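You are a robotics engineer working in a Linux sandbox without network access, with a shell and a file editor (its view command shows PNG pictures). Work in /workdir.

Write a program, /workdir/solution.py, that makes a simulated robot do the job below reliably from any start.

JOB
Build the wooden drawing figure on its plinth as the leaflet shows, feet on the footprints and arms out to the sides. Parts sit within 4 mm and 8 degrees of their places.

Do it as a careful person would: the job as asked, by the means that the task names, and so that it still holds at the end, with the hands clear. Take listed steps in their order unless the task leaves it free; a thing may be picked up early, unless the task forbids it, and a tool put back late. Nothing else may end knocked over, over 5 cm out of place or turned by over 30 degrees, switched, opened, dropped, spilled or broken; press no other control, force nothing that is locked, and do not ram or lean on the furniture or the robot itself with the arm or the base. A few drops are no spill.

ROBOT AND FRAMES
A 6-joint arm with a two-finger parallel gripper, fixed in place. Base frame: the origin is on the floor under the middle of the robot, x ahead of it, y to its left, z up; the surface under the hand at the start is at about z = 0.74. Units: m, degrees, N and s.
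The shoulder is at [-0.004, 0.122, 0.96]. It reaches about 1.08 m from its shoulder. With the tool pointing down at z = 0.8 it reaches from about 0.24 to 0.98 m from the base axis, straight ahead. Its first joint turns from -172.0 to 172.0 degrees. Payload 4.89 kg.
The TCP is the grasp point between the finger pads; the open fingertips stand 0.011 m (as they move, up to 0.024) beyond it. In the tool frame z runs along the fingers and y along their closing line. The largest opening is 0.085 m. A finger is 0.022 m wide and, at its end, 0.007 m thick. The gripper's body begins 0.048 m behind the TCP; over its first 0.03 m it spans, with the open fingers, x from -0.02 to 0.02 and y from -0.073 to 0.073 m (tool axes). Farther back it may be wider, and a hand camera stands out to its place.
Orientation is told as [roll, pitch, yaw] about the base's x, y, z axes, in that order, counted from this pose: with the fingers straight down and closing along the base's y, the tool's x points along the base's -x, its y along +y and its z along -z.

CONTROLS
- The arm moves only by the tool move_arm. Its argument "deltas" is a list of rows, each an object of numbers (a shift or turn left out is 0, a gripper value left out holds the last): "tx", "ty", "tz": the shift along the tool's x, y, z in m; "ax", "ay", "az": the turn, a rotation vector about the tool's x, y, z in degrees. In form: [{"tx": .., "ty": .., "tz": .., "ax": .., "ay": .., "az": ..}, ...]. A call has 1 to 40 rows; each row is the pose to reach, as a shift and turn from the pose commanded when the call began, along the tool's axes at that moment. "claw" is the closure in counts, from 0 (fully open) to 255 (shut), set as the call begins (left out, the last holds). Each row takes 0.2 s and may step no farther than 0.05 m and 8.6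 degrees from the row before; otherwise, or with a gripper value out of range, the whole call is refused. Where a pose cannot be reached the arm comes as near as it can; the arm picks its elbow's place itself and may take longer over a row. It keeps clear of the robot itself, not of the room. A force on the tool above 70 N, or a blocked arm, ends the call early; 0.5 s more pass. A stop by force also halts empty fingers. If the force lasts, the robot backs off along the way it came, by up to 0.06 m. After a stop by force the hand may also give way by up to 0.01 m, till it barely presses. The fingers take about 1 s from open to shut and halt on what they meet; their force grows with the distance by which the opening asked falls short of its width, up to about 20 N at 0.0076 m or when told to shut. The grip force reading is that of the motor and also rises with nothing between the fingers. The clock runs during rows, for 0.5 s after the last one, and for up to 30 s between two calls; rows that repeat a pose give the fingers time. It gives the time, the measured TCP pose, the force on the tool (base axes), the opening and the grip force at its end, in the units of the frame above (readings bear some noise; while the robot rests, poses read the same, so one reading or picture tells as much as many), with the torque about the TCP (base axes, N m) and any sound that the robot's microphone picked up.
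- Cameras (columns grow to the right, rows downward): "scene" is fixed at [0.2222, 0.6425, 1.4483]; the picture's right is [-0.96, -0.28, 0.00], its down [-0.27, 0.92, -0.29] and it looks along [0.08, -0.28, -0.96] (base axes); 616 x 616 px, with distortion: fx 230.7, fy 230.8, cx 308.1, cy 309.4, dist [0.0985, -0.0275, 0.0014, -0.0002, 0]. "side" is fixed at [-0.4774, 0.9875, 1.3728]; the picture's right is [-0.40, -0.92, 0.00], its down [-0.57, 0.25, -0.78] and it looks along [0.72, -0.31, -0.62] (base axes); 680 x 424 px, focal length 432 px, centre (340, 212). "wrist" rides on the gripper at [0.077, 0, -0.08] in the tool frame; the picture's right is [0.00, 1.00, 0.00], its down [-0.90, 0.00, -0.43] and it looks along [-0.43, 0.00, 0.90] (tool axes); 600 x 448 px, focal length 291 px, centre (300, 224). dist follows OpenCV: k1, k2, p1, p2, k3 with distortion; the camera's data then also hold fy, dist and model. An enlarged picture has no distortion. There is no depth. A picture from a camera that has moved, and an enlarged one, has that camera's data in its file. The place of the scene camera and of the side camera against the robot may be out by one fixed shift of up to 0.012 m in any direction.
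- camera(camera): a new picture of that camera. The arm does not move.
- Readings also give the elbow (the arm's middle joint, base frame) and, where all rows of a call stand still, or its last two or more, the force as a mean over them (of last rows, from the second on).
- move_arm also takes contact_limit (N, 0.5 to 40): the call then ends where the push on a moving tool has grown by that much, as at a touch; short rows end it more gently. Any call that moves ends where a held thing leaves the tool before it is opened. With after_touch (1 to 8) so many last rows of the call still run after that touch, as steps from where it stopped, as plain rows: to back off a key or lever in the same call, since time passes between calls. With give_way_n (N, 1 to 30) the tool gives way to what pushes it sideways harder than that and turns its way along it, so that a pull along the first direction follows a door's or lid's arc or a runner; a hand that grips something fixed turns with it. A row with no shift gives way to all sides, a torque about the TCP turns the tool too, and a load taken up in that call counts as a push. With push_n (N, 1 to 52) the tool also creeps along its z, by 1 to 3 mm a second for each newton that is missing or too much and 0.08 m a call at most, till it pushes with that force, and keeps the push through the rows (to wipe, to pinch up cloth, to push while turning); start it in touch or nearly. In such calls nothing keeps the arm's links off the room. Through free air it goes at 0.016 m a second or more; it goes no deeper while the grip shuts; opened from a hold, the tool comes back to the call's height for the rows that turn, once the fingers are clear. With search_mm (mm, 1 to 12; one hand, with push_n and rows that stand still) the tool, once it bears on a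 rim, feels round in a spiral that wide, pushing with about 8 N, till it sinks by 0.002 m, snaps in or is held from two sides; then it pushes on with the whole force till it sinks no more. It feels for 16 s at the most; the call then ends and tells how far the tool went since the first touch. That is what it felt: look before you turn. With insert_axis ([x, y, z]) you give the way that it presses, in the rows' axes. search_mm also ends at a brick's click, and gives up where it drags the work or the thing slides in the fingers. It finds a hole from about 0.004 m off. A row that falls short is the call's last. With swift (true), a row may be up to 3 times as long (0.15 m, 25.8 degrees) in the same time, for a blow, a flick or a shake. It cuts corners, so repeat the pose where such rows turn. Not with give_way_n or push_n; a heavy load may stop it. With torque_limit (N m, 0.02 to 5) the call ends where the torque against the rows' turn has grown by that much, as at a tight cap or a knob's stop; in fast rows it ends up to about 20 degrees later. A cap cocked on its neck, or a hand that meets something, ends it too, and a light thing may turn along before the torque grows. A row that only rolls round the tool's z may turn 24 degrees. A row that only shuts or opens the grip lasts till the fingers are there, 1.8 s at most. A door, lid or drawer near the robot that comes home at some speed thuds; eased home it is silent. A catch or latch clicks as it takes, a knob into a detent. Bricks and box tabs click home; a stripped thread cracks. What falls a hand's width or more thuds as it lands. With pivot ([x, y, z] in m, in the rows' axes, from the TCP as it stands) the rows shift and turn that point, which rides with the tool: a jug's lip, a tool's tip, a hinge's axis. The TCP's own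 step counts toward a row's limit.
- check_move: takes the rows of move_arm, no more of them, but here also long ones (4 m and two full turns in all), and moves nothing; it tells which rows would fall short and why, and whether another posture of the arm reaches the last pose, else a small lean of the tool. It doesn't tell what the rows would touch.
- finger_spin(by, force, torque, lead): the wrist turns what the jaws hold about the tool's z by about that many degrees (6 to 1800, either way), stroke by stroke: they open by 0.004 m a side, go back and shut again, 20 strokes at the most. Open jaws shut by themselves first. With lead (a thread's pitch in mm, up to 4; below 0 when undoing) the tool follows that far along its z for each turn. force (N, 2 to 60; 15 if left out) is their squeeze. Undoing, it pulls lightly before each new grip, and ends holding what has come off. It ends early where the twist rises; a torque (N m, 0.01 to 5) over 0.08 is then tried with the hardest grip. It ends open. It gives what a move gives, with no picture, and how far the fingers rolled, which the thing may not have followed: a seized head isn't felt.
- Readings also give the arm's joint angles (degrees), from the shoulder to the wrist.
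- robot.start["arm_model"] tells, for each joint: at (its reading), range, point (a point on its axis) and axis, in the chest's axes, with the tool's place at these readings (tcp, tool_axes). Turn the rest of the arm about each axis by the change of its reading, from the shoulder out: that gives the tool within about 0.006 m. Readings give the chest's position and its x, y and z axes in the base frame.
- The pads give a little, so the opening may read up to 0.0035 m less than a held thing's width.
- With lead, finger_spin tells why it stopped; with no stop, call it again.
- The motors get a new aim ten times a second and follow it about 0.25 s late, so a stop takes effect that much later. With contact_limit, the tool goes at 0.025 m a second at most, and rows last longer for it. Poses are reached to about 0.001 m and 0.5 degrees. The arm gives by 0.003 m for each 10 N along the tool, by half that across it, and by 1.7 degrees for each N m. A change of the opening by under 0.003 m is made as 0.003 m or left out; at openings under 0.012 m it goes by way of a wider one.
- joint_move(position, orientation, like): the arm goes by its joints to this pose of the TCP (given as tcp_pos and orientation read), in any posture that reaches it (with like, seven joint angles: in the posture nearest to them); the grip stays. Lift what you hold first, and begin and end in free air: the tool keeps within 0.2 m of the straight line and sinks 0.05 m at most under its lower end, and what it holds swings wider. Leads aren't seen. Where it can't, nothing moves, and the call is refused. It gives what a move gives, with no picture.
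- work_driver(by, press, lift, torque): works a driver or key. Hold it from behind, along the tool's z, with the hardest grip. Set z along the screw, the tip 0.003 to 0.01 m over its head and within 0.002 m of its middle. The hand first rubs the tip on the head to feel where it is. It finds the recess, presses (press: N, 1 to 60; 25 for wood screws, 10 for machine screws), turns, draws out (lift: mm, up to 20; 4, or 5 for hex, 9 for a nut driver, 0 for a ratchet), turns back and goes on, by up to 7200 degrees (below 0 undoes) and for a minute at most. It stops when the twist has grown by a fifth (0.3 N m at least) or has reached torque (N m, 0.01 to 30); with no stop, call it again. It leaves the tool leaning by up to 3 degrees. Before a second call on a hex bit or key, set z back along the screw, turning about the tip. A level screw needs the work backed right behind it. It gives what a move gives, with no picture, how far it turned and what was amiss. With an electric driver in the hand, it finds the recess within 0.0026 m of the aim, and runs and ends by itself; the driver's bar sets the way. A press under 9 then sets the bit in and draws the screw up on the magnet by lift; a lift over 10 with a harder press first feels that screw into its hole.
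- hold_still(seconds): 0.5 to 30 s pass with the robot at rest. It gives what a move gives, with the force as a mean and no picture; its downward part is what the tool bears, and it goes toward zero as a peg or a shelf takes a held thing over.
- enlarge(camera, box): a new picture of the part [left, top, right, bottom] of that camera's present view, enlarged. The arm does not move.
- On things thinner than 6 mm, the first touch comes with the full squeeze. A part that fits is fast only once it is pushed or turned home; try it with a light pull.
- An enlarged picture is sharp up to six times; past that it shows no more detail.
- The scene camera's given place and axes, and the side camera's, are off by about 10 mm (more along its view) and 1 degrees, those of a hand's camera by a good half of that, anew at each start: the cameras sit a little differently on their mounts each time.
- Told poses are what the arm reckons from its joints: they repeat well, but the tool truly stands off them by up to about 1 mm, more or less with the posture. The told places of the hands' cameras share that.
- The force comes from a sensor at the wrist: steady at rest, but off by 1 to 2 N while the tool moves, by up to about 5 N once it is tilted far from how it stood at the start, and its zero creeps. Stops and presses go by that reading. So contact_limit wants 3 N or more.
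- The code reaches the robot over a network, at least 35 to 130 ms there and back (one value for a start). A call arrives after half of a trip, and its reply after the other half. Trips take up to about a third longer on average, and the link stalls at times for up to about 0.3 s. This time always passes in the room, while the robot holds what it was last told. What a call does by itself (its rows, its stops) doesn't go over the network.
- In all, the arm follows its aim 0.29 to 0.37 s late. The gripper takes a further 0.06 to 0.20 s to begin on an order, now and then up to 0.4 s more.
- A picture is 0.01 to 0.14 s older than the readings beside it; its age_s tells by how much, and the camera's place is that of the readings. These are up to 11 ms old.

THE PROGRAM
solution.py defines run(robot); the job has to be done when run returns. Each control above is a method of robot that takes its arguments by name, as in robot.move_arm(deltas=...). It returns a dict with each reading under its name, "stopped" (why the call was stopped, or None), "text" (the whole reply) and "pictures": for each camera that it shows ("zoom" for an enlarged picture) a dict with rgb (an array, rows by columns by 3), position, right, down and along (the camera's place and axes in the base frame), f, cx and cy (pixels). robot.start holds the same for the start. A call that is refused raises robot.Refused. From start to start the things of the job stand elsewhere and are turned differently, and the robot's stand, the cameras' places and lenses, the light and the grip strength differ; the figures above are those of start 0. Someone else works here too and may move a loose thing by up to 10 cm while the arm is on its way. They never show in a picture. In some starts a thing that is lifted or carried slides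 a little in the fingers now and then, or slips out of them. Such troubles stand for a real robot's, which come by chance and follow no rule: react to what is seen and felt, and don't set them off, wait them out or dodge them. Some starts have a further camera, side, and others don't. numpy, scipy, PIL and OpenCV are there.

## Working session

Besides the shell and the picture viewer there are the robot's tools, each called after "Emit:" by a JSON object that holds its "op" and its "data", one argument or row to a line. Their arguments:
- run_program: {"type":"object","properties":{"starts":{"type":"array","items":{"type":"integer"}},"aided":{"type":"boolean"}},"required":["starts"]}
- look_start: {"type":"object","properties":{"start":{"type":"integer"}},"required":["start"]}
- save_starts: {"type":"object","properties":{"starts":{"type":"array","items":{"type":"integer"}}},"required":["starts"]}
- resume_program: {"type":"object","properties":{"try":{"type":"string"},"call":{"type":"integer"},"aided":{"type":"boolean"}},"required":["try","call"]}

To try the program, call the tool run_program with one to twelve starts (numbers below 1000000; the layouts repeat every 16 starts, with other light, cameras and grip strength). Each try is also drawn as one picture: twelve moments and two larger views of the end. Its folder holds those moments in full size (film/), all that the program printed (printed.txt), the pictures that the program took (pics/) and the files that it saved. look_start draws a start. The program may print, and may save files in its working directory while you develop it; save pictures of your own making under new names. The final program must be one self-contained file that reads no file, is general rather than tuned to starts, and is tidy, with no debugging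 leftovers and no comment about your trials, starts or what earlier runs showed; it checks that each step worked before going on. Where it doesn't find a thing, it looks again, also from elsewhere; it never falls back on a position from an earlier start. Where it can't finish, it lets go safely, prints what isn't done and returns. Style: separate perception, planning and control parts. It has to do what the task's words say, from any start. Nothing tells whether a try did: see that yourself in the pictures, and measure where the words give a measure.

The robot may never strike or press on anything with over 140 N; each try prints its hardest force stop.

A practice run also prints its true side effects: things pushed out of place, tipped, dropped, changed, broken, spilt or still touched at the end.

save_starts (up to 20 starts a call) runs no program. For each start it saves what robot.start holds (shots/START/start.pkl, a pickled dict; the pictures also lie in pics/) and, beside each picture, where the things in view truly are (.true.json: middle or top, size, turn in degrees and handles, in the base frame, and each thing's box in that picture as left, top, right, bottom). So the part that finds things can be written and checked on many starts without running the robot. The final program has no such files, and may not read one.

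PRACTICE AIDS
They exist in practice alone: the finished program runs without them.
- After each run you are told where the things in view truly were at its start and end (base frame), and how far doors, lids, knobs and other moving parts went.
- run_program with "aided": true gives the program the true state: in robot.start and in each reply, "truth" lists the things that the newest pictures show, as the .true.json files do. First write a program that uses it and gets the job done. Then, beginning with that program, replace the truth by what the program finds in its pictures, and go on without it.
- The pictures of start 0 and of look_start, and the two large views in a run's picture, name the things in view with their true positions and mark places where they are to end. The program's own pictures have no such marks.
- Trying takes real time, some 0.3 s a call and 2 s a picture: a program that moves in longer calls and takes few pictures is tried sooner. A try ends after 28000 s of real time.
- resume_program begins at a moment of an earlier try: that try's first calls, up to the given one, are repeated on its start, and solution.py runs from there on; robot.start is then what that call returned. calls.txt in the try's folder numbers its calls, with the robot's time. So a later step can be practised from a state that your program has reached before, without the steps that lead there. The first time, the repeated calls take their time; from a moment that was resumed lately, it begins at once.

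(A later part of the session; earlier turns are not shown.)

```bash
cd /workdir && cat src/f_grasps.py
```

```text
# ======================================================================================
# Planning, part 2: grasps, and moves from one pose of a part to another
# ======================================================================================

@dataclass
class Grip:
    """Where pads can pinch a part (mm): round a point, along an axis or, without one, any way across z."""
    point: tuple
    width: float
    axis: np.ndarray = None
    depth: float = 4.0  # how far the fingertips should pass the point
    exact: bool = False  # whether it holds the part truly enough to set it on a peg


GRIPS = {
    FOOT: [Grip((0, -10, 11), 42.1, Y, 8, True), Grip((0, -20, 11), 20.9, X, 8), Grip((0, 0, 18), 14.9),
           Grip((0, -20, 6.8), 13.6, Z, 6), Grip((0, -10, 13), 42.1, Y)],
    SHIN: [Grip((0, 0, 36), 18.3, None, 7, True), Grip((0, 0, 35.1), 70.3, Z, 5), Grip((0, 0, 54.3), 16.8),
           Grip((0, 0, 10), 14.6)],
    THIGH: [Grip((0, 0, 42), 24.0, None, 9, True), Grip((0, 0, 39), 78.1, Z, 5), Grip((0, 0, 60.6), 20.8),
            Grip((0, 0, 12), 18.9)],
    PELVIS: [Grip((0, 0, 12.5), 32.6, Y, 8, True), Grip((0, 0, 12.5), 54.0, X, 8), Grip((0, 0, 36.5), 22.8),
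             Grip((0, 0, 27), 53.9, Z, 5)],
    CHEST: [Grip((0, 0, 46.2), 33.2, Y, 18, True), Grip((0, 0, 24), 44.0, X), Grip((0, 0, 62.5), 14.7),
            Grip((0, 0, 38.8), 77.7, Z, 5), Grip((-37, 0, 34), 15.7, Y), Grip((37, 0, 34), 15.7, Y)],
    HEAD: [Grip((0, 0, 22), 29.3, None, 8, True), Grip((0, 0, 20), 40.0, Z, 5)],
    UPPER_ARM: [Grip((25, 0, 8.8), 16.1, Y, 6.3, True), Grip((24.8, 0, 8.3), 69.2, X, 5.5), Grip((25, 0, 8.8), 16.1, Z, 5),
                Grip((0, 0, 8.8), 19.5, Y, 5), Grip((51, 0, 7.8), 16.8, Y, 5)],
    FOREARM: [Grip((0, 0, 56.5), 9.0, Y, 8, True), Grip((0, 0, 13), 15.8, None, 7, True),
              Grip((0, 0, 24), 15.2, None, 5), Grip((0, 0, 35.1), 70.3, Z, 4), Grip((0, 0, 57), 15.9, X, 2.5)],
}
LEANS = np.outer([0, 10, 20, 30, 38, 45, 52, 58, 64, 70], (1, -1)).ravel()[1:] * DEG
LEAN_COST = 1 / (40 * DEG)
STAND_OFF = 0.05
LIFT = 0.03
FLOOR_GAP = 2.2 * MM  # under the fingertips


@dataclass(eq=False)
class Grasp:
    tool: np.ndarray  # in the part's frame
    width: float  # 0 for a push with shut fingers
    cost: float
    cramped: bool = False  # whether it is for a part that is hemmed in

    @property
    def opening(self):
        return self.width and min(self.width + (0.006 if self.cramped else 0.013), WIDEST)

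    @property
    def margin(self):
        return 1.2 * MM if self.cramped else Space.TIGHT


@dataclass
class Move:
    thing: Thing
    grasp: Grasp
    goal: np.ndarray
    cost: float
    step: Step = None  # the step that the move does; without one it sets the part down on the table


def backed_off(tool, distance=STAND_OFF):
    return tool @ pose_of((0, 0, -distance))


def closing_lines(grip, down):
    """The grip's closing lines that lie about level, in the part's frame."""
    if grip.axis is not None:
        return [grip.axis, -grip.axis] if abs(grip.axis @ down) < 0.3 else []
    if abs(down[2]) > 0.95:
        return [heading(angle) for angle in np.arange(0, 360, 15) * DEG]
    return [unit(np.cross(Z, down)), unit(np.cross(down, Z))]


def fits_hand(shape, grasp):
    """Whether the pads meet the part at the grip, and nothing else of the hand meets it."""
    local = apply(inverse(grasp.tool), shape.skin(1.5 * MM))
    between = (np.abs(local[:, 0]) < 0.012) & (local[:, 2] < fingertips(grasp.width) + MM)
    return (np.abs(local[between, 1]).max() < grasp.width / 2 + 1.0 * MM
            and box_clearance(local, finger_boxes(grasp.width)[1:]) > 2 * MM)


def grasps_of(thing, exact):
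    """For each way to come at a thing, the grasps that differ in where the pads meet it and how wide they open."""
    down = -thing.pose[2, :3]
    for rank, grip in enumerate(GRIPS[thing.shape]):
        width = grip.width * MM
        pads = [(grip.depth, 0)] + [(min(grip.depth, depth), aside)
                                    for depth, aside in ((5, 0), (4.5, 4), (4.5, -4), (3.2, 6), (3.2, -6), (3.2, 8), (3.2, -8))]
        leans = LEANS[:7] if exact else LEANS[:13] if thing.upright else LEANS
        for y, lean in itertools.product(closing_lines(grip, down) if grip.exact or not exact else (), leans):
            z = turn(y * lean) @ unit(down - (down @ y) * y)
            frame = pose_of(np.array(grip.point) * MM, np.c_[np.cross(y, z), y, z])
            cost = abs(lean) / (20 * DEG) + 1.3 * min(rank, 2)
            yield [Grasp(frame @ pose_of((aside * MM, 0, depth * MM - fingertips(width))), width,
                         cost + 0.1 * abs(aside) + 0.5 * (depth < grip.depth) + 1.5 * cramped, cramped)
                   for cramped in (False, True) for depth, aside in pads]


def pushes_of(thing, way, floor):
    """Places for the shut fingers behind a thing, to push it along a level way."""
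    side, points = np.cross(Z, way), apply(thing.pose, thing.shape.skin(4 * MM)) - thing.middle
    behind = thing.middle + way * (np.min(points[np.abs(points @ side) < 0.016] @ way) - 0.017)
    leans = [(0, 0), *itertools.product((15, 30, 42, 54), range(0, 360, 30))]
    for (lean, bearing), roll, aside in itertools.product(leans, range(0, 360, 45), (0, 4, -4)):
        rotation = turn(heading(bearing * DEG) * lean * DEG) @ turn(Z * roll * DEG) @ TOOL_DOWN
        tool = pose_of(behind + aside * MM * side - fingertips(0) * rotation[:, 2], rotation)
        tool = shifted(tool, Z * (floor + FLOOR_GAP - hand_bottom(tool, 0)))
        yield Grasp(inverse(thing.pose) @ tool, 0.0, lean / 20 + 0.2 * abs(aside), True)


def working_cost(space, tool, grasp):
    """How awkward it is to come to this tool pose along the fingers and to leave it upward; inf if impossible."""
    poses = (tool, backed_off(tool), shifted(tool, Z * LIFT), backed_off(tool, STAND_OFF / 2))
    if not all(space.kinematics.reaches(pose) for pose in poses):
        return np.inf
    cost = angle_between(tool[:3, 2], -Z) * LEAN_COST
    for pose in poses:
        least = space.clearance(pose, grasp.opening)
        if least < grasp.margin:
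            return np.inf
        cost += 0.4 * max(1 - least / 0.012, 0)
    joints = space.kinematics.solve(poses[1])
    return cost + 2 * max(1 - joints[2] / (35 * DEG), 0) + 2 * max(abs(joints[5]) / (150 * DEG) - 1, 0)


def picks_of(space, thing, exact, bias=lambda grasp: 0.0):
    """The grasps that the arm can take the thing with, and their costs, the cheapest first."""
    picks, floor = [], space.floor_under(thing)
    for grasps in grasps_of(thing, exact):
        if not space.kinematics.reaches(thing.pose @ grasps[0].tool):
            continue
        options = [(grasp.cost + bias(grasp), grasp) for grasp in grasps
                   if hand_bottom(thing.pose @ grasp.tool, grasp.width) > floor + FLOOR_GAP]
        for cost, grasp in sorted(options, key=lambda option: option[0]):
            cost += working_cost(space, thing.pose @ grasp.tool, grasp) if cost < np.inf else 0
            if cost < np.inf and fits_hand(thing.shape, grasp):
                picks.append((cost, grasp))
                break
    return sorted(picks, key=lambda pick: pick[0])[:120]


def fall_height(table, goal, grasp):
    """How far over its goal a part has to be let go for the fingertips to stay off the table."""
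    return max(table + FLOOR_GAP - hand_bottom(goal @ grasp.tool, grasp.width), 0)


def landing_cost(thing, rotation, grasp):
    """How risky it is to let a part go on the table with this rotation: only a squat one may fall a little."""
    goal = Thing(thing.shape, stood(thing.shape, rotation, (0, 0, 0)))
    if (goal.pose @ grasp.tool)[2, 2] > -0.3:
        return np.inf
    fall = fall_height(0, goal.pose, grasp)
    return fall / (2.5 * MM) if fall <= (10 * MM if goal.middle[2] < 0.02 else 0) else np.inf


def best_move(space, thing, picks, goals, extra=lambda tool: 0.0):
    """The cheapest way to take the thing to one of the goals in one grasp, or None."""
    options = [(cost + extra(tool), angle_between(tool[:3, 2], -Z) * LEAN_COST, grasp, goal)
               for cost, grasp in picks for goal in goals for tool in [goal @ grasp.tool]]
    best = Move(thing, None, None, np.inf)
    for cost, least, grasp, goal in sorted(options, key=lambda option: option[0] + option[1])[:1000]:
        if cost + least >= best.cost - 0.02:
            break
        goal = shifted(goal, Z * fall_height(space.table, goal, grasp))
        cost += working_cost(space, goal @ grasp.tool, grasp)
        if cost < best.cost:
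            best = Move(thing, grasp, goal, cost)
    return best if best.grasp else None


def viewpoints(space, hover, opening, load=None, count=2):
    """Tool poses round a hovering one from which the camera sees what is under the hand from different sides."""
    chosen = []
    for side in (1, -1, 0)[:count]:
        offsets = [(x, side * y, z) for z in (0, -0.02, -0.045) for x, y in
                   ((-0.045, 0.04), (-0.02, 0.045), (0, 0.045), (-0.06, 0.015), (0, 0.025), (0.02, 0.03), (0, 0))]
        poses = (hover @ pose_of(offset) for offset in offsets)
        chosen += itertools.islice((pose for pose in poses if space.clearance(pose, opening, load) > 0.01
                                    and all(gap(pose, other)[0] > 0.03 for other in chosen)), 1)
    return chosen if len(chosen) > 1 else chosen + [hover]


def looking_at(point, distance, bearing, lean=0.0):
    """The tool pose whose camera looks at a point, along a bearing, with the fingers leaning that way."""
    rotation = turn(Z * bearing) @ turn(Y * -lean) @ TOOL_DOWN
    camera = pose_of(rotation=rotation) @ CAMERA_ON_TOOL
    return pose_of(np.asarray(point) - distance * camera[:3, 2] - camera[:3, 3], rotation)


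def outward_bearing(kinematics, point):
    """The bearing of the camera's view of a point when the wrist is not rolled."""
    return np.arctan2(*(point - kinematics.base)[1::-1]) - 12 * DEG


def calibration_poses(kinematics, point):
    """Near views of a low point with the wrist rolled and leaning in different ways, the fingers above all parts."""
    outward = outward_bearing(kinematics, point)
    return [looking_at(point, distance, outward + turned * DEG, lean * DEG)
            for distance, turned, lean in ((0.24, 130, 0), (0.24, 40, 0), (0.35, 0, 25), (0.24, -40, 0), (0.24, -130, 0))]


def ring_round(kinematics, point, height, count):
    """Tool poses at a height over the point that look at it from all sides."""
    poses = []
    for turned, lean in zip(np.linspace(-150, 150, count) * DEG, itertools.cycle((3 * DEG, 13 * DEG))):
        pose = looking_at(point, (height + 0.08) / np.cos(25 * DEG + lean), outward_bearing(kinematics, point) + turned, lean)
        poses.append(kinematics.nearest_reached(pose_of((*pose[:2, 3], point[2] + height), pose[:3, :3])))
    return [pose for pose in poses if pose is not None]
```

```bash
cd /workdir && cat src/g_arm.py src/h_scout.py
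```

```text
# ======================================================================================
# Control, part 1: the arm, the fingers and the wrist camera
# ======================================================================================

class Arm:
    def __init__(self, robot):
        self.robot, self.reading = robot, robot.start
        self.lens = robot.start["pictures"]["wrist"]
        self.mount, self.white = np.eye(4), (0.0, 0.0, 0.0)
        self.aim = self.pose
        self.load = None  # the held thing, in the tool frame
        self.grasp = None

    @property
    def pose(self):
        rotation = Rotation.from_euler("xyz", self.reading["orientation"], degrees=True).as_matrix()
        return pose_of(self.reading["tcp_pos"], rotation @ TOOL_DOWN)

    @property
    def opening(self):
        return max(self.reading["opening"], 0.0)

    @property
    def held(self):
        return self.load and Thing(self.load.shape, self.pose @ self.load.pose)

    @property
    def force(self):
        return np.array(self.reading.get("mean force", self.reading["contact_force"]))

    def send(self, poses, rest, **options):
        """One call through the poses; tells whether it ran to its end."""
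        back, rows = inverse(self.aim), []
        for pose in poses:
            step = back @ pose
            values = np.r_[step[:3, 3], turn_vector(step[:3, :3]) / DEG]
            rows.append(dict(zip(("tx", "ty", "tz", "ax", "ay", "az"), map(float, values))))
        try:
            self.reading = self.robot.move_arm(deltas=rows + rows[-1:] * rest, **options)
        except self.robot.Refused as refusal:
            self.aim = self.pose
            raise Trouble(f"a move was refused: {refusal}")
        self.reckon(poses[-1])
        if self.load and (self.opening < 0.003 or "left the tool" in (self.reading["stopped"] or "")):
            name, self.load = self.load.shape.name, None
            raise Trouble(f"the {name} slipped out of the fingers")
        return not self.reading["stopped"] and gap(self.pose, poses[-1])[0] < 0.012

    def reckon(self, asked):
        """Keeps track of the commanded pose. The arm follows it in coarse steps, so readings correct it only slowly."""
        distance, angle = gap(asked, self.pose)
        if self.reading["stopped"] or distance > 0.012:
            self.aim = self.pose
        elif np.linalg.norm(self.force) > 3:
            self.aim = asked
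        else:
            error = inverse(asked) @ self.pose
            self.aim = asked @ pose_of(error[:3, 3] * max(0.15, 1 - 1.0 * MM / (distance + 1e-9)),
                                       turn(turn_vector(error[:3, :3]) * max(0.08, 1 - 0.5 * DEG / (angle + 1e-9))))

    def follow(self, way, rest=2, **options):
        """Runs along a finely drawn way, more slowly with a part in the fingers."""
        poses, last, stride = [], self.aim, 0.024 if self.load else 0.042
        for pose, following in zip(way, way[1:]):
            distance, angle = gap(last, following)
            if distance > min(0.02 + 0.01 * len(poses), stride) or angle > 7.6 * DEG:
                poses.append(pose)
                last = pose
        poses.append(way[-1])
        while poses:
            some = list(itertools.takewhile(lambda pose: gap(self.aim, pose)[1] < 165 * DEG, poses[:36]))
            poses = poses[len(some):]
            if not self.send(some, 0 if poses else rest, **options):
                if self.reading["stopped"]:
                    raise Trouble(f"the arm was stopped on its way ({self.reading['stopped']})")
                raise NoWay("the arm fell short")

    def slide(self, goal, stride=0.02, rest=2, **options):
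        """A straight move; tells whether it ran to its end."""
        start = self.aim
        distance, angle = gap(start, goal)
        count = int(np.clip(max(distance / stride, angle / (5 * DEG)), 0, 35)) + 1
        spin = turn_vector(goal[:3, :3] @ start[:3, :3].T)
        return self.send([pose_of(start[:3, 3] + share * (goal - start)[:3, 3], turn(share * spin) @ start[:3, :3])
                          for share in np.arange(1, count + 1) / count], rest, **options)

    @staticmethod
    def claw_for(opening):
        return int(np.clip(round((0.0853 - opening) / 0.000334), 0, 255))

    def set_fingers(self, opening):
        self.send([self.aim], 2, claw=self.claw_for(opening))

    def grip(self, thing, grasp):
        """Shuts the fingers on a thing; tells whether they stopped at its width."""
        load = Thing(thing.shape, inverse(self.pose) @ thing.pose)
        self.set_fingers(0)
        if abs(self.opening - grasp.width + 0.0005) < 0.003:
            self.load, self.grasp = load, grasp
        return self.load is not None

    def release(self):
        self.load = None
        self.set_fingers(self.grasp.opening)

    def look(self, points=None, margin=1.15):
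        """A picture from the wrist, enlarged round the points if there are any."""
        tool = self.pose
        whole = View(self.lens, tool, self.mount)
        pixels = np.array([(0, 0), whole.size]) if points is None else np.clip(whole.project(points) + 0.5, 0, whole.size)
        low, high = pixels.min(0), pixels.max(0)
        half = np.clip(np.max((high - low + 12) / whole.size) * margin, 0.17, 0.999) * whole.size / 2
        middle = np.clip((low + high) / 2, half + 0.01, whole.size - half - 0.01)
        box = [float(value) for value in np.r_[middle - half, middle + half]]
        screens = [Thing(hand_shape(round(self.opening, 3)), tool)] + [self.held] * bool(self.load)
        view = View(self.robot.enlarge(camera="wrist", box=box)["pictures"]["zoom"], tool, self.mount, screens)
        view.white = self.white
        return view


# ======================================================================================
# Control, part 2: going to look, and keeping what is known of the table up to date
# ======================================================================================

class Scout:
    HIGH = 0.41  # above the table; clear of the leaflet and of the finished figure

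    def __init__(self, arm, world):
        self.arm, self.world = arm, world

    def travel(self, goal, opening=None):
        """Goes to a tool pose round all that is known, and sets empty fingers to the opening on the way."""
        arm = self.arm
        way = self.world.space().route(arm.aim, goal, max(opening or 0, arm.opening), arm.load)
        arm.follow(way, **({} if opening is None else {"claw": arm.claw_for(opening)}))

    def tour(self, poses, opening=None):
        """Visits those of the poses that can be reached safely; yields the number of each on arrival."""
        for number, pose in enumerate(poses):
            if self.world.space().clearance(pose, max(opening or 0, self.arm.opening), self.arm.load) > Space.TIGHT:
                try:
                    self.travel(pose, opening)
                except NoWay:
                    continue
                yield number

    def views_from(self, poses, points, opening=None, margin=1.15):
        views = [self.arm.look(points, margin) for _ in self.tour(poses, opening)]
        if not views:
            raise Trouble("there is no place to look from")
        return views

    def rise(self, radius=None):
        """Takes the hand up above everything, if asked also to a radius from the robot, and opens it there."""
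        aim, kinematics = self.arm.aim, self.world.kinematics
        out = (aim[:3, 3] - kinematics.base) * (1, 1, 0)
        place = kinematics.base * (1, 1, 0) + unit(out) * (radius or np.linalg.norm(out)) + Z * (self.world.table + self.HIGH)
        bearings = (yaw_of(aim @ pose_of(rotation=TOOL_DOWN)), outward_bearing(kinematics, place))
        poses = (kinematics.nearest_reached(pose_of(place, turn(Z * bearing) @ TOOL_DOWN)) for bearing in bearings)
        if next(self.tour([pose for pose in poses if pose is not None]), None) is None:
            raise Trouble("there is no clear way up")
        if not self.arm.load:
            self.arm.set_fingers(WIDEST)

    def withdraw(self):
        self.rise(0.45)

    def find_plinth(self):
        """Looks all round, from here and then from farther to each side, until the plinth shows."""
        kinematics, table = self.world.kinematics, self.world.table
        here = self.arm.aim[:3, 3] - kinematics.base
        places = [kinematics.base + turn(Z * pan * DEG) @ here for pan in (0, 35, -35, 70, -70)]
        poses = [pose_of(place, turn(Z * (outward_bearing(kinematics, place) + turned * DEG)) @ TOOL_DOWN)
                 for place in places for turned in (0, 80, 155, -80)]
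        for _ in self.tour(poses):
            for place in plinth_places(self.arm.look(), table):
                body = fit_plinth([self.arm.look(PLINTH.points * 1.3 + place)], place)
                if body.support > 0.58:
                    return Thing(PLINTH, body.pose)
        raise Trouble("the plinth is nowhere to be seen")

    def first_look(self):
        """Finds the plinth, calibrates the camera on it, and maps the table."""
        arm, world = self.arm, self.world
        self.rise()
        plinth = self.find_plinth()
        centre, rim_points = (*plinth.pose[:2, 3], world.table), apply(plinth.pose, PLINTH.points * 1.2)
        pairs = [(arm.look(), arm.look(rim_points))
                 for _ in self.tour(ring_round(world.kinematics, np.array(centre), 0.36, 8))]
        views, close = (list(some) for some in zip(*pairs))
        arm.white = table_white(views, plinth.pose)
        for view in views + close:
            view.white = arm.white
        for last in (False, True):
            arm.mount, body = calibrate(close, plinth)
            plinth, world.table = Thing(PLINTH, body.pose), body.pose[2, 3]
            for view in views:
                view.mount = arm.mount
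            world.leaflet = [leaflet for leaflet in [find_leaflet(stereo_points(views), world.table)] if leaflet]
            world.fixed = np.concatenate([np.zeros((0, 3))] + [apply(leaflet.pose, leaflet.shape.skin(8 * MM))
                                                               for leaflet in world.leaflet])
            if not last:
                close += self.views_from(calibration_poses(world.kinematics, plinth.middle), rim_points)
        if body.support < 0.5:
            arm.mount = np.eye(4)
            raise Trouble("the camera could not be calibrated")
        world.steps[0].thing = plinth
        self.find_parts(views, plinth.pose[:3, 3])
        low, world.spots, top = survey_ground(views, world.table, world.things(), world.things() + world.leaflet)
        world.fixed, world.margins = np.r_[world.fixed, low], inset(world.spots[:, :2], top)

    def find_parts(self, views, centre):
        """Finds missing parts in wide views, and goes back to those views' places to tell them apart close up."""
        world = self.world
        for _ in range(3):
            known = world.things() + world.leaflet
            shapes = list(dict.fromkeys(world.missing))
            guesses = list(Finder(views, world.table, known, shapes).run(centre, 0.6)) if shapes else []
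            rough = [some[0] for some in guesses]
            chosen = [telling_views(views, thing, known + rough) for thing in rough]
            visits, close = [view for view in views[::-1] if any(view in some for some in chosen)], [[] for _ in rough]
            for number in self.tour([view.tool for view in visits]):
                for thing, wanted, taken in zip(rough, chosen, close):
                    if visits[number] in wanted:
                        taken.append(self.arm.look(thing.middle + 0.045 * np.r_[np.eye(3), -np.eye(3)]))
            found = share_out([identify(taken, some, known + [thing for thing in rough if thing is not some[0]])
                               for taken, some in zip(close, guesses) if len(taken) > 1], world.missing)
            world.loose += found
            if not found:
                return

    def search(self, centre):
        """Looks round a point, forgets loose parts that aren't where they were, and finds missing ones."""
        world = self.world
        centre = np.array((*centre[:2], world.table))
        views = [self.arm.look() for _ in self.tour(ring_round(world.kinematics, centre, self.HIGH, 7), WIDEST)]
        world.loose = [thing for thing in world.loose if still_there(views, thing, world.things(thing))]
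        self.find_parts(views, centre)

    def review(self, lost_at):
        """Checks the whole table anew, and searches farther afield while a part is missing."""
        world = self.world
        self.rise()
        self.check_plinth()
        self.check_figure()
        plinth = world.plinth[:3, 3]
        self.search(plinth)
        afield = [plinth + 0.4 * heading(yaw_of(world.plinth) + angle * DEG) for angle in (-90, -30, -150, 20, 160)]
        for centre in [lost_at] + sorted(afield, key=lambda point: np.linalg.norm(point - lost_at)):
            if world.missing:
                self.search(centre)

    def front_views(self, points):
        """Close views of a piece of the figure from in front."""
        middle, ahead = (points.min(0) + points.max(0)) / 2, yaw_of(self.world.plinth) + np.pi / 2
        poses = (looking_at(middle, 0.27, ahead + turned * DEG, 12 * DEG) for turned in (-50, 0, 50))
        return self.views_from([pose for pose in map(self.world.kinematics.nearest_reached, poses) if pose is not None],
                               points)

    def check_plinth(self):
        """Makes sure of the plinth's place; if it has been moved, the figure has gone with it."""
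        world, plinth = self.world, self.world.steps[0].thing
        outward = outward_bearing(world.kinematics, plinth.middle)
        views = self.views_from([looking_at(plinth.middle, 0.5, outward + turned * DEG, 12 * DEG) for turned in (-40, 40)],
                                apply(plinth.pose, PLINTH.points * 1.3))
        body = fit(views, plinth, [4 * MM, 4 * MM, 0.3 * MM, 0, 0, 0.03], others=world.things())
        if body.support < 0.45:
            self.rise()
            found = self.find_plinth()
            body = fit_plinth(self.views_from(ring_round(world.kinematics, found.pose[:3, 3], self.HIGH, 3), found.points),
                              found.pose[:3, 3])
        if body.support > 0.45 and gap(body.pose, plinth.pose)[0] > 2 * MM:
            motion = body.pose @ inverse(plinth.pose)
            for thing in world.figure:
                thing.pose = motion @ thing.pose

    def check_figure(self):
        """Looks at the figure's topmost parts, and counts those that aren't there as not done."""
        world = self.world
        while tops := [step for step in world.steps[1:] if step.thing and not world.borne_by(step)]:
            steps = [step for step in world.steps if any(step in world.linked(top) for top in tops)]
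            views = self.front_views(np.concatenate([step.thing.points for step in steps]))
            for step, body in fit_figure(views, steps, world.things()).items():
                if step.thing and body.support < 0.5 and not self.find_turned(views, step):
                    world.take_out(step)
            if all(step.thing for step in steps):
                return

    def find_turned(self, views, step):
        """Tells whether a part sits on its peg turned some other way, and notes how."""
        world, moved = self.world, [step, *self.world.borne_by(step)]
        others = world.things(*(other.thing for other in moved))
        most = 180 // step.shape.symmetry if step.shape.symmetry else 0
        turns = [step.thing.pose @ pose_of(rotation=turn(Z * angle * DEG)) for angle in range(-most, most + 1, 10)]
        body = max((fit(views, Thing(step.shape, pose), [1.5 * MM, 1.5 * MM, MM, 0.08, 0.08, 0.08], others=others)
                    for pose in turns), key=lambda body: body.support)
        if body.support < 0.62 or np.linalg.norm(body.pose[:3, 3] - step.socket) > 0.006:
            return False
        motion = body.pose @ inverse(step.thing.pose)
        for other in moved:
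            other.thing.pose = motion @ other.thing.pose
        return True

    def locate(self, views, thing, doubt=1.0):
        """Refines a loose part's pose; it has to be there in the newest view, too."""
        others = self.world.things(thing)
        body = fit_loose(views, thing, others, doubt)
        newest = fit_loose(views[-1:], Thing(thing.shape, body.pose), others, 0.1)
        if body.support < 0.65 or newest.support < 0.55:
            self.world.loose.remove(thing)
            raise Trouble(f"the {thing.shape.name} is not where it was")
        thing.pose = body.pose
```

```bash
cd /workdir && cat src/a_geometry.py src/b_shapes.py
```

```text
"""Builds the wooden drawing figure on its plinth, in the order of the leaflet."""
import copy
import functools
import itertools
from collections import Counter
from dataclasses import dataclass, field, replace

import cv2
import numpy as np
from scipy import ndimage
from scipy.optimize import linear_sum_assignment
from scipy.spatial import ConvexHull, cKDTree
from scipy.spatial.transform import Rotation

# ======================================================================================
# Geometry. Lengths are metres, poses are 4 x 4 matrices.
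# ======================================================================================

MM = 0.001
DEG = np.pi / 180
X, Y, Z = np.eye(3)
TOOL_DOWN = np.diag([-1.0, 1.0, -1.0])


def unit(v):
    return np.asarray(v, float) / (np.linalg.norm(v) + 1e-12)


def turn(rotvec):
    return cv2.Rodrigues(np.asarray(rotvec, float))[0]


def turn_vector(rotation):
    return Rotation.from_matrix(rotation).as_rotvec()


def pose_of(position=(0, 0, 0), rotation=np.eye(3)):
    pose = np.eye(4)
    pose[:3, :3], pose[:3, 3] = rotation, position
    return pose


def inverse(pose):
    return pose_of(-pose[:3, :3].T @ pose[:3, 3], pose[:3, :3].T)


def apply(pose, points):
    return np.asarray(points) @ pose[:3, :3].T + pose[:3, 3]


def shifted(pose, offset):
    return pose_of(pose[:3, 3] + offset, pose[:3, :3])


def yaw_of(pose):
    return np.arctan2(pose[1, 0], pose[0, 0])


def wrap(angle):
    return (angle + np.pi) % (2 * np.pi) - np.pi


def heading(angle):
    return np.array([np.cos(angle), np.sin(angle), 0.0])


def angle_between(a, b):
    return np.arccos(np.clip(unit(a) @ unit(b), -1, 1))


def swing(a, b):
    """The smallest rotation that takes direction a to direction b."""
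    axis = np.cross(a, b)
    if np.linalg.norm(axis) < 1e-9:
        axis = np.cross(a, X if abs(a[0]) < 0.9 else Y)
    return turn(unit(axis) * angle_between(a, b))


def gap(a, b):
    """Distance and angle between two poses."""
    return np.linalg.norm(a[:3, 3] - b[:3, 3]), np.linalg.norm(turn_vector(a[:3, :3].T @ b[:3, :3]))


def inset(points, area):
    """How far level points lie inside the convex hull of the area's points."""
    walls = ConvexHull(area).equations
    return -np.max(points @ walls[:, :2].T + walls[:, 2], -1)


class Trouble(Exception):
    """A step that did not work."""


class NoWay(Trouble):
    """A move that could not be made, with nothing touched."""


# ======================================================================================
# The kit. Each shape is a union of convex pieces, given in mm. Its origin is the middle
# of its underside at the socket, z is up, and +y points to the figure's back.
# ======================================================================================

PEG_LENGTH = 10.2 * MM
PEG_RADIUS = 3.0 * MM


def loft(sections, x=0.0, y=0.0, sides=40):
    """Points of stacked ellipses (z, half width[, half depth])."""
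    a = np.arange(sides) * 2 * np.pi / sides
    return np.concatenate([np.c_[x + s[1] * np.cos(a), y + s[-1] * np.sin(a), np.full(sides, s[0])]
                           for s in sections])


def ball(centre, radius, bottom, top, x=0.0):
    a = np.linspace(*np.arcsin(np.clip((np.array([bottom, top]) - centre) / radius, -1, 1)), 8)
    return loft(list(zip(centre + radius * np.sin(a), radius * np.cos(a))), x)


def peg(z, x=0.0, y=0.0):
    return loft([(z, 2.95), (z + 8.9, 2.95), (z + 10.1, 1.8)], x, y, 20)


def slab(width, length, corner, heights, x=0.0, y=0.0):
    a = np.linspace(0, np.pi / 2, 6)
    return np.array([(x + sx * (width / 2 - corner + corner * np.cos(t)),
                      y + sy * (length / 2 - corner + corner * np.sin(t)), z)
                     for sx in (-1, 1) for sy in (-1, 1) for t in a for z in heights])


class Piece:
    """A convex solid, with the look that it has against its surroundings."""

    def __init__(self, points, look="wood"):
        hull = ConvexHull(np.asarray(points, float) * MM)
        self.points = hull.points[hull.vertices]
        self.faces = hull.points[hull.simplices]
        self.planes = np.unique(hull.equations.round(5), axis=0)
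        self.look = look

    def depth(self, points):
        """How far points lie inside; negative outside."""
        return -(points @ self.planes[:, :3].T + self.planes[:, 3]).max(1)

    def hides(self, eye, points, margin):
        """Whether the piece, grown by the margin, stands between the eye and each point."""
        near = self.planes[:, :3] @ eye + self.planes[:, 3] - margin
        far = points @ self.planes[:, :3].T + self.planes[:, 3] - margin
        share = near / (near - far + 1e-12)
        enter = np.where(near > 0, np.where(far < 0, share, 2.0), 0.0).max(1)
        leave = np.where((near <= 0) & (far > 0), share, 1.0).min(1)
        return enter < leave


class Shape:
    def __init__(self, name, pieces, symmetry=1, pegs=()):
        self.name = name
        self.pieces = [piece if isinstance(piece, Piece) else Piece(piece) for piece in pieces]
        self.points = np.concatenate([piece.points for piece in self.pieces])
        self.symmetry = symmetry  # equal looks per turn about z; 0 for a round part
        self.pegs = np.array(pegs, float).reshape(-1, 3) * MM

    @functools.lru_cache(maxsize=None)
    def skin(self, spacing):
        """Points all over the surface."""
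        faces = np.concatenate([piece.faces for piece in self.pieces])
        count = int(np.linalg.norm(faces - np.roll(faces, 1, 1), axis=2).max() / spacing) + 2
        shares = np.array([(i, j, count - i - j) for i in range(count + 1) for j in range(count + 1 - i)]) / count
        points = (shares @ faces).reshape(-1, 3)
        cells = np.round(points / spacing).astype(np.int64) @ (1, 1 << 12, 1 << 24)
        return points[np.unique(cells, return_index=True)[1]]

    def middle(self):
        """The centre of mass."""
        samples = np.random.default_rng(0).uniform(self.points.min(0), self.points.max(0), (20000, 3))
        inside = samples[np.any([piece.depth(samples) > 0 for piece in self.pieces], 0)]
        return inside.mean(0) * ((1, 1, 1) if self.symmetry == 1 else Z)

    def rests(self):
        """The poses in which the shape can rest on a level floor at the origin, the upright one first."""
        faces = ConvexHull(self.points).equations
        downs, heights = faces[:, :3], -faces[:, 3] - faces[:, :3] @ self.middle
        chosen = [-Z]
        for index in np.argsort(heights):
            down = downs[index]
            lowest = heights[index] <= np.max((self.points - self.middle) @ down_cone(down, 14 * DEG).T, 0).min() + 2e-5
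            known = any(angle_between(pose[:3, :3] @ down, other) < 25 * DEG
                        for pose in alike(self, np.eye(4)) for other in chosen)
            if lowest and not known:
                chosen.append(down)
        return [stood(self, swing(down, -Z), (0, 0, 0)) for down in chosen]


def down_cone(down, angle):
    return np.array([swing(Z, down) @ unit(Z + angle * heading(k * 45 * DEG)) for k in range(8)])


def stood(shape, rotation, spot):
    """The pose with this rotation that has the shape's middle over the spot and its lowest point level with it."""
    return pose_of(spot - np.r_[rotation[:2] @ shape.middle, np.min(shape.points @ rotation[2])], rotation)


def alike(shape, pose):
    """The poses in which a shape looks the same."""
    count = shape.symmetry or 24
    return [pose @ pose_of(rotation=turn(Z * 2 * np.pi * k / count)) for k in range(count)]


FOOT = Shape("foot", [
    [(side * (w - bevel), y + end * bevel, z)
     for w, y, end in ((6.3, 11.0, -1), (8.5, 5.5, 0), (10.45, -20.3, 0), (6.5, -31.1, 1))
     for side in (-1, 1) for z, bevel in ((0, 0.35), (0.35, 0), (13.25, 0), (13.6, 0.35))],
    ball(18.0, 7.45, 13.4, 23.2), peg(23.2)], pegs=[(0, 0, 23.2)])
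SHIN = Shape("shin", [
    loft([(0, 6.55), (36.1, 9.15), (50.1, 7.85)]), ball(54.3, 8.4, 50, 60.2), peg(60.2)],
    symmetry=0, pegs=[(0, 0, 60.0)])
THIGH = Shape("thigh", [
    loft([(0, 8.15), (20.7, 10.35), (42.2, 12.0), (56.0, 10.15)]), ball(60.6, 10.4, 55.9, 68.0), peg(68.0)],
    symmetry=0, pegs=[(0, 0, 67.9)])
PELVIS = Shape("pelvis", [
    loft([(0, 26.15, 15.6), (12.5, 27.0, 16.3), (23.5, 24.1, 14.55), (30.9, 16.95, 10.15)]),
    ball(35.7, 11.4, 30.8, 43.8), peg(43.8)], symmetry=2, pegs=[(0, 0, 43.8)])
CHEST = Shape("chest", [
    loft([(0, 14.9, 10.1), (13.6, 18.55, 12.75), (31.0, 23.5, 16.0), (46.4, 24.45, 16.6), (55.9, 19.9, 13.4)]),
    ball(62.5, 7.35, 55.8, 67.6), peg(67.6), slab(87.4, 15.7, 4.8, (30.8, 37.3)), peg(37.3, -36), peg(37.3, 36)],
    symmetry=2, pegs=[(0, 0, 67.5), (-36, 0, 37.2), (36, 0, 37.2)])
HEAD = Shape("head", [
    loft([(0, 5.6), (4.2, 9.3), (12, 12.65), (21.8, 14.65), (31.6, 13.3), (38.8, 9.0), (40, 3.0)])], symmetry=0)
UPPER_ARM = Shape("upper arm", [
    ball(8.8, 9.87, 0, 18.4), loft([(6, 6.0), (18, 8.15), (32, 7.95), (45, 6.35)])[:, ::-1] + (0, 0, 8.8),
    ball(7.8, 8.53, 0, 15.6, 51), peg(15.6, 51)], pegs=[(51, 0, 15.6)])
FOREARM = Shape("forearm", [
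    loft([(0, 6.75), (13.1, 7.9), (46.2, 5.3)]),
    loft([(46.1, 4.7, 2.5), (52.7, 7.75, 4.4), (60.5, 7.95, 4.45), (68.5, 5.05, 2.8), (70.3, 2.1, 1.3)])], symmetry=2)
PLINTH = Shape("plinth", [
    Piece(loft([(0, 60.0), (0.5, 61.3), (1.8, 61.8), (17.5, 61.8), (19.3, 61.1), (20, 59.3)], sides=72), "dark"),
    Piece(slab(22.2, 47.3, 7.3, (20.5, 20.7), -15, -3.4), "light"),
    Piece(slab(22.2, 47.3, 7.3, (20.5, 20.7), 15, -3.4), "light"),
    peg(20.7, -15, 8.15), peg(20.7, 15, 8.15)], pegs=[(-15, 8.15, 20), (15, 8.15, 20)])


@dataclass(eq=False)
class Thing:
    shape: Shape
    pose: np.ndarray

    @property
    def points(self):
        return apply(self.pose, self.shape.points)

    @property
    def middle(self):
        return apply(self.pose, self.shape.middle)

    @property
    def upright(self):
        return self.pose[2, 2] > np.cos(12 * DEG)

    def turn_from(self, pose):
        """The angle by which the thing is turned from a pose, not counting turns that leave it looking the same."""
        if not self.shape.symmetry:
            return angle_between(self.pose[:3, 2], pose[:3, 2])
        return min(gap(self.pose, other)[1] for other in alike(self.shape, pose))


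@dataclass(eq=False)
class Step:
    """A place in the figure: a part that goes down onto pegs (step, number of its peg)."""
    name: str
    shape: Shape
    pegs: list = field(default_factory=list)
    yaw: float = 0.0
    thing: Thing = None

    @property
    def parents(self):
        return [parent for parent, _ in self.pegs]

    def drawn(self, plinth):
        """The part's pose as the leaflet draws it."""
        if not self.pegs:
            return plinth
        seats = [apply(parent.drawn(plinth), parent.shape.pegs[number]) for parent, number in self.pegs]
        return pose_of(np.mean(seats, 0), turn(Z * (yaw_of(plinth) + self.yaw)))

    @property
    def socket(self):
        """Where the part's origin belongs, on the pegs as they stand now."""
        return np.mean([apply(parent.thing.pose, parent.shape.pegs[number]) for parent, number in self.pegs], 0)

    @property
    def play(self):
        """About how far the part may lean on its peg (radians): the arms' weight tips the parts from the chest up."""
        return {PLINTH: 0.001, FOOT: 0.003, SHIN: 0.008, THIGH: 0.01, PELVIS: 0.01, HEAD: 0.02}.get(self.shape, 0.07)

    def yaw_error(self, plinth):
        count = self.shape.symmetry
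        return count and abs(wrap((yaw_of(self.thing.pose) - yaw_of(plinth) - self.yaw) * count)) / count

    @property
    def yaw_limit(self):
        return (4 if self.shape in (CHEST, UPPER_ARM) else 8) * DEG

    def seat(self, plinth):
        """The part's pose on the pegs as they stand now."""
        up = np.mean([parent.thing.pose[:3, 2] for parent in self.parents], 0)
        yaw = yaw_of(plinth) + self.yaw
        if len(self.pegs) == 2:
            first, second = (apply(parent.thing.pose, parent.shape.pegs[number]) for parent, number in self.pegs)
            yaw = np.arctan2(*(second - first)[1::-1])
        return pose_of(self.socket, swing(Z, up) @ turn(Z * yaw))


def leaflet_steps():
    sides = ("right", "left")
    plinth = Step("plinth", PLINTH)
    feet = [Step(f"{side} foot", FOOT, [(plinth, k)]) for k, side in enumerate(sides)]
    shins = [Step(f"{side} shin", SHIN, [(foot, 0)]) for foot, side in zip(feet, sides)]
    thighs = [Step(f"{side} thigh", THIGH, [(shin, 0)]) for shin, side in zip(shins, sides)]
    pelvis = Step("pelvis", PELVIS, [(thigh, 0) for thigh in thighs])
    chest = Step("chest", CHEST, [(pelvis, 0)])
    head = Step("head", HEAD, [(chest, 0)])
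    arms = [Step(f"{side} upper arm", UPPER_ARM, [(chest, k + 1)], np.pi * (1 - k)) for k, side in enumerate(sides)]
    forearms = [Step(f"{side} forearm", FOREARM, [(arm, 0)]) for arm, side in zip(arms, sides)]
    return [plinth, *feet, *shins, *thighs, pelvis, chest, head, *arms, *forearms]


# The hand, as boxes in the tool frame: (half width, inner y, outer y, back z, front z), mirrored in y.

CAMERA_ON_TOOL = pose_of((0.077, 0, -0.08), Rotation.from_matrix(
    np.array([[0, 1, 0], [-0.9033, 0, -0.429], [-0.429, 0, 0.9033]]).T).as_matrix())
WIDEST = 0.085


def fingertips(opening):
    """How far the fingertips stand beyond the TCP."""
    return 0.023 - 0.012 * (max(opening - 0.015, 0) / 0.07) ** 2


def finger_boxes(opening):
    side, tip = opening / 2, fingertips(opening)
    return np.array([(0.011, side, side + 0.007, tip - 0.038, tip),
                     (0.0135, side + 0.005, side + 0.014, tip - 0.045, tip - 0.014),
                     (0.016, side + 0.003, side + 0.024, -0.048, tip - 0.034),
                     (0.02, side + 0.003, min(side + 0.045, 0.068), -0.048, tip - 0.048),
                     (0.02, -0.001, min(side + 0.055, 0.073), -0.08, -0.048)])


@functools.lru_cache(maxsize=None)
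def hand_shape(opening):
    return Shape("hand", [[(x, side * y, z) for x in (-half, half) for y in (inner, outer) for z in (back, front)]
                          for half, inner, outer, back, front in finger_boxes(opening) / MM for side in (-1, 1)])


def hand_bottom(tool, opening):
    return np.min(hand_shape(round(opening, 3)).points @ tool[2, :3]) + tool[2, 3]
```

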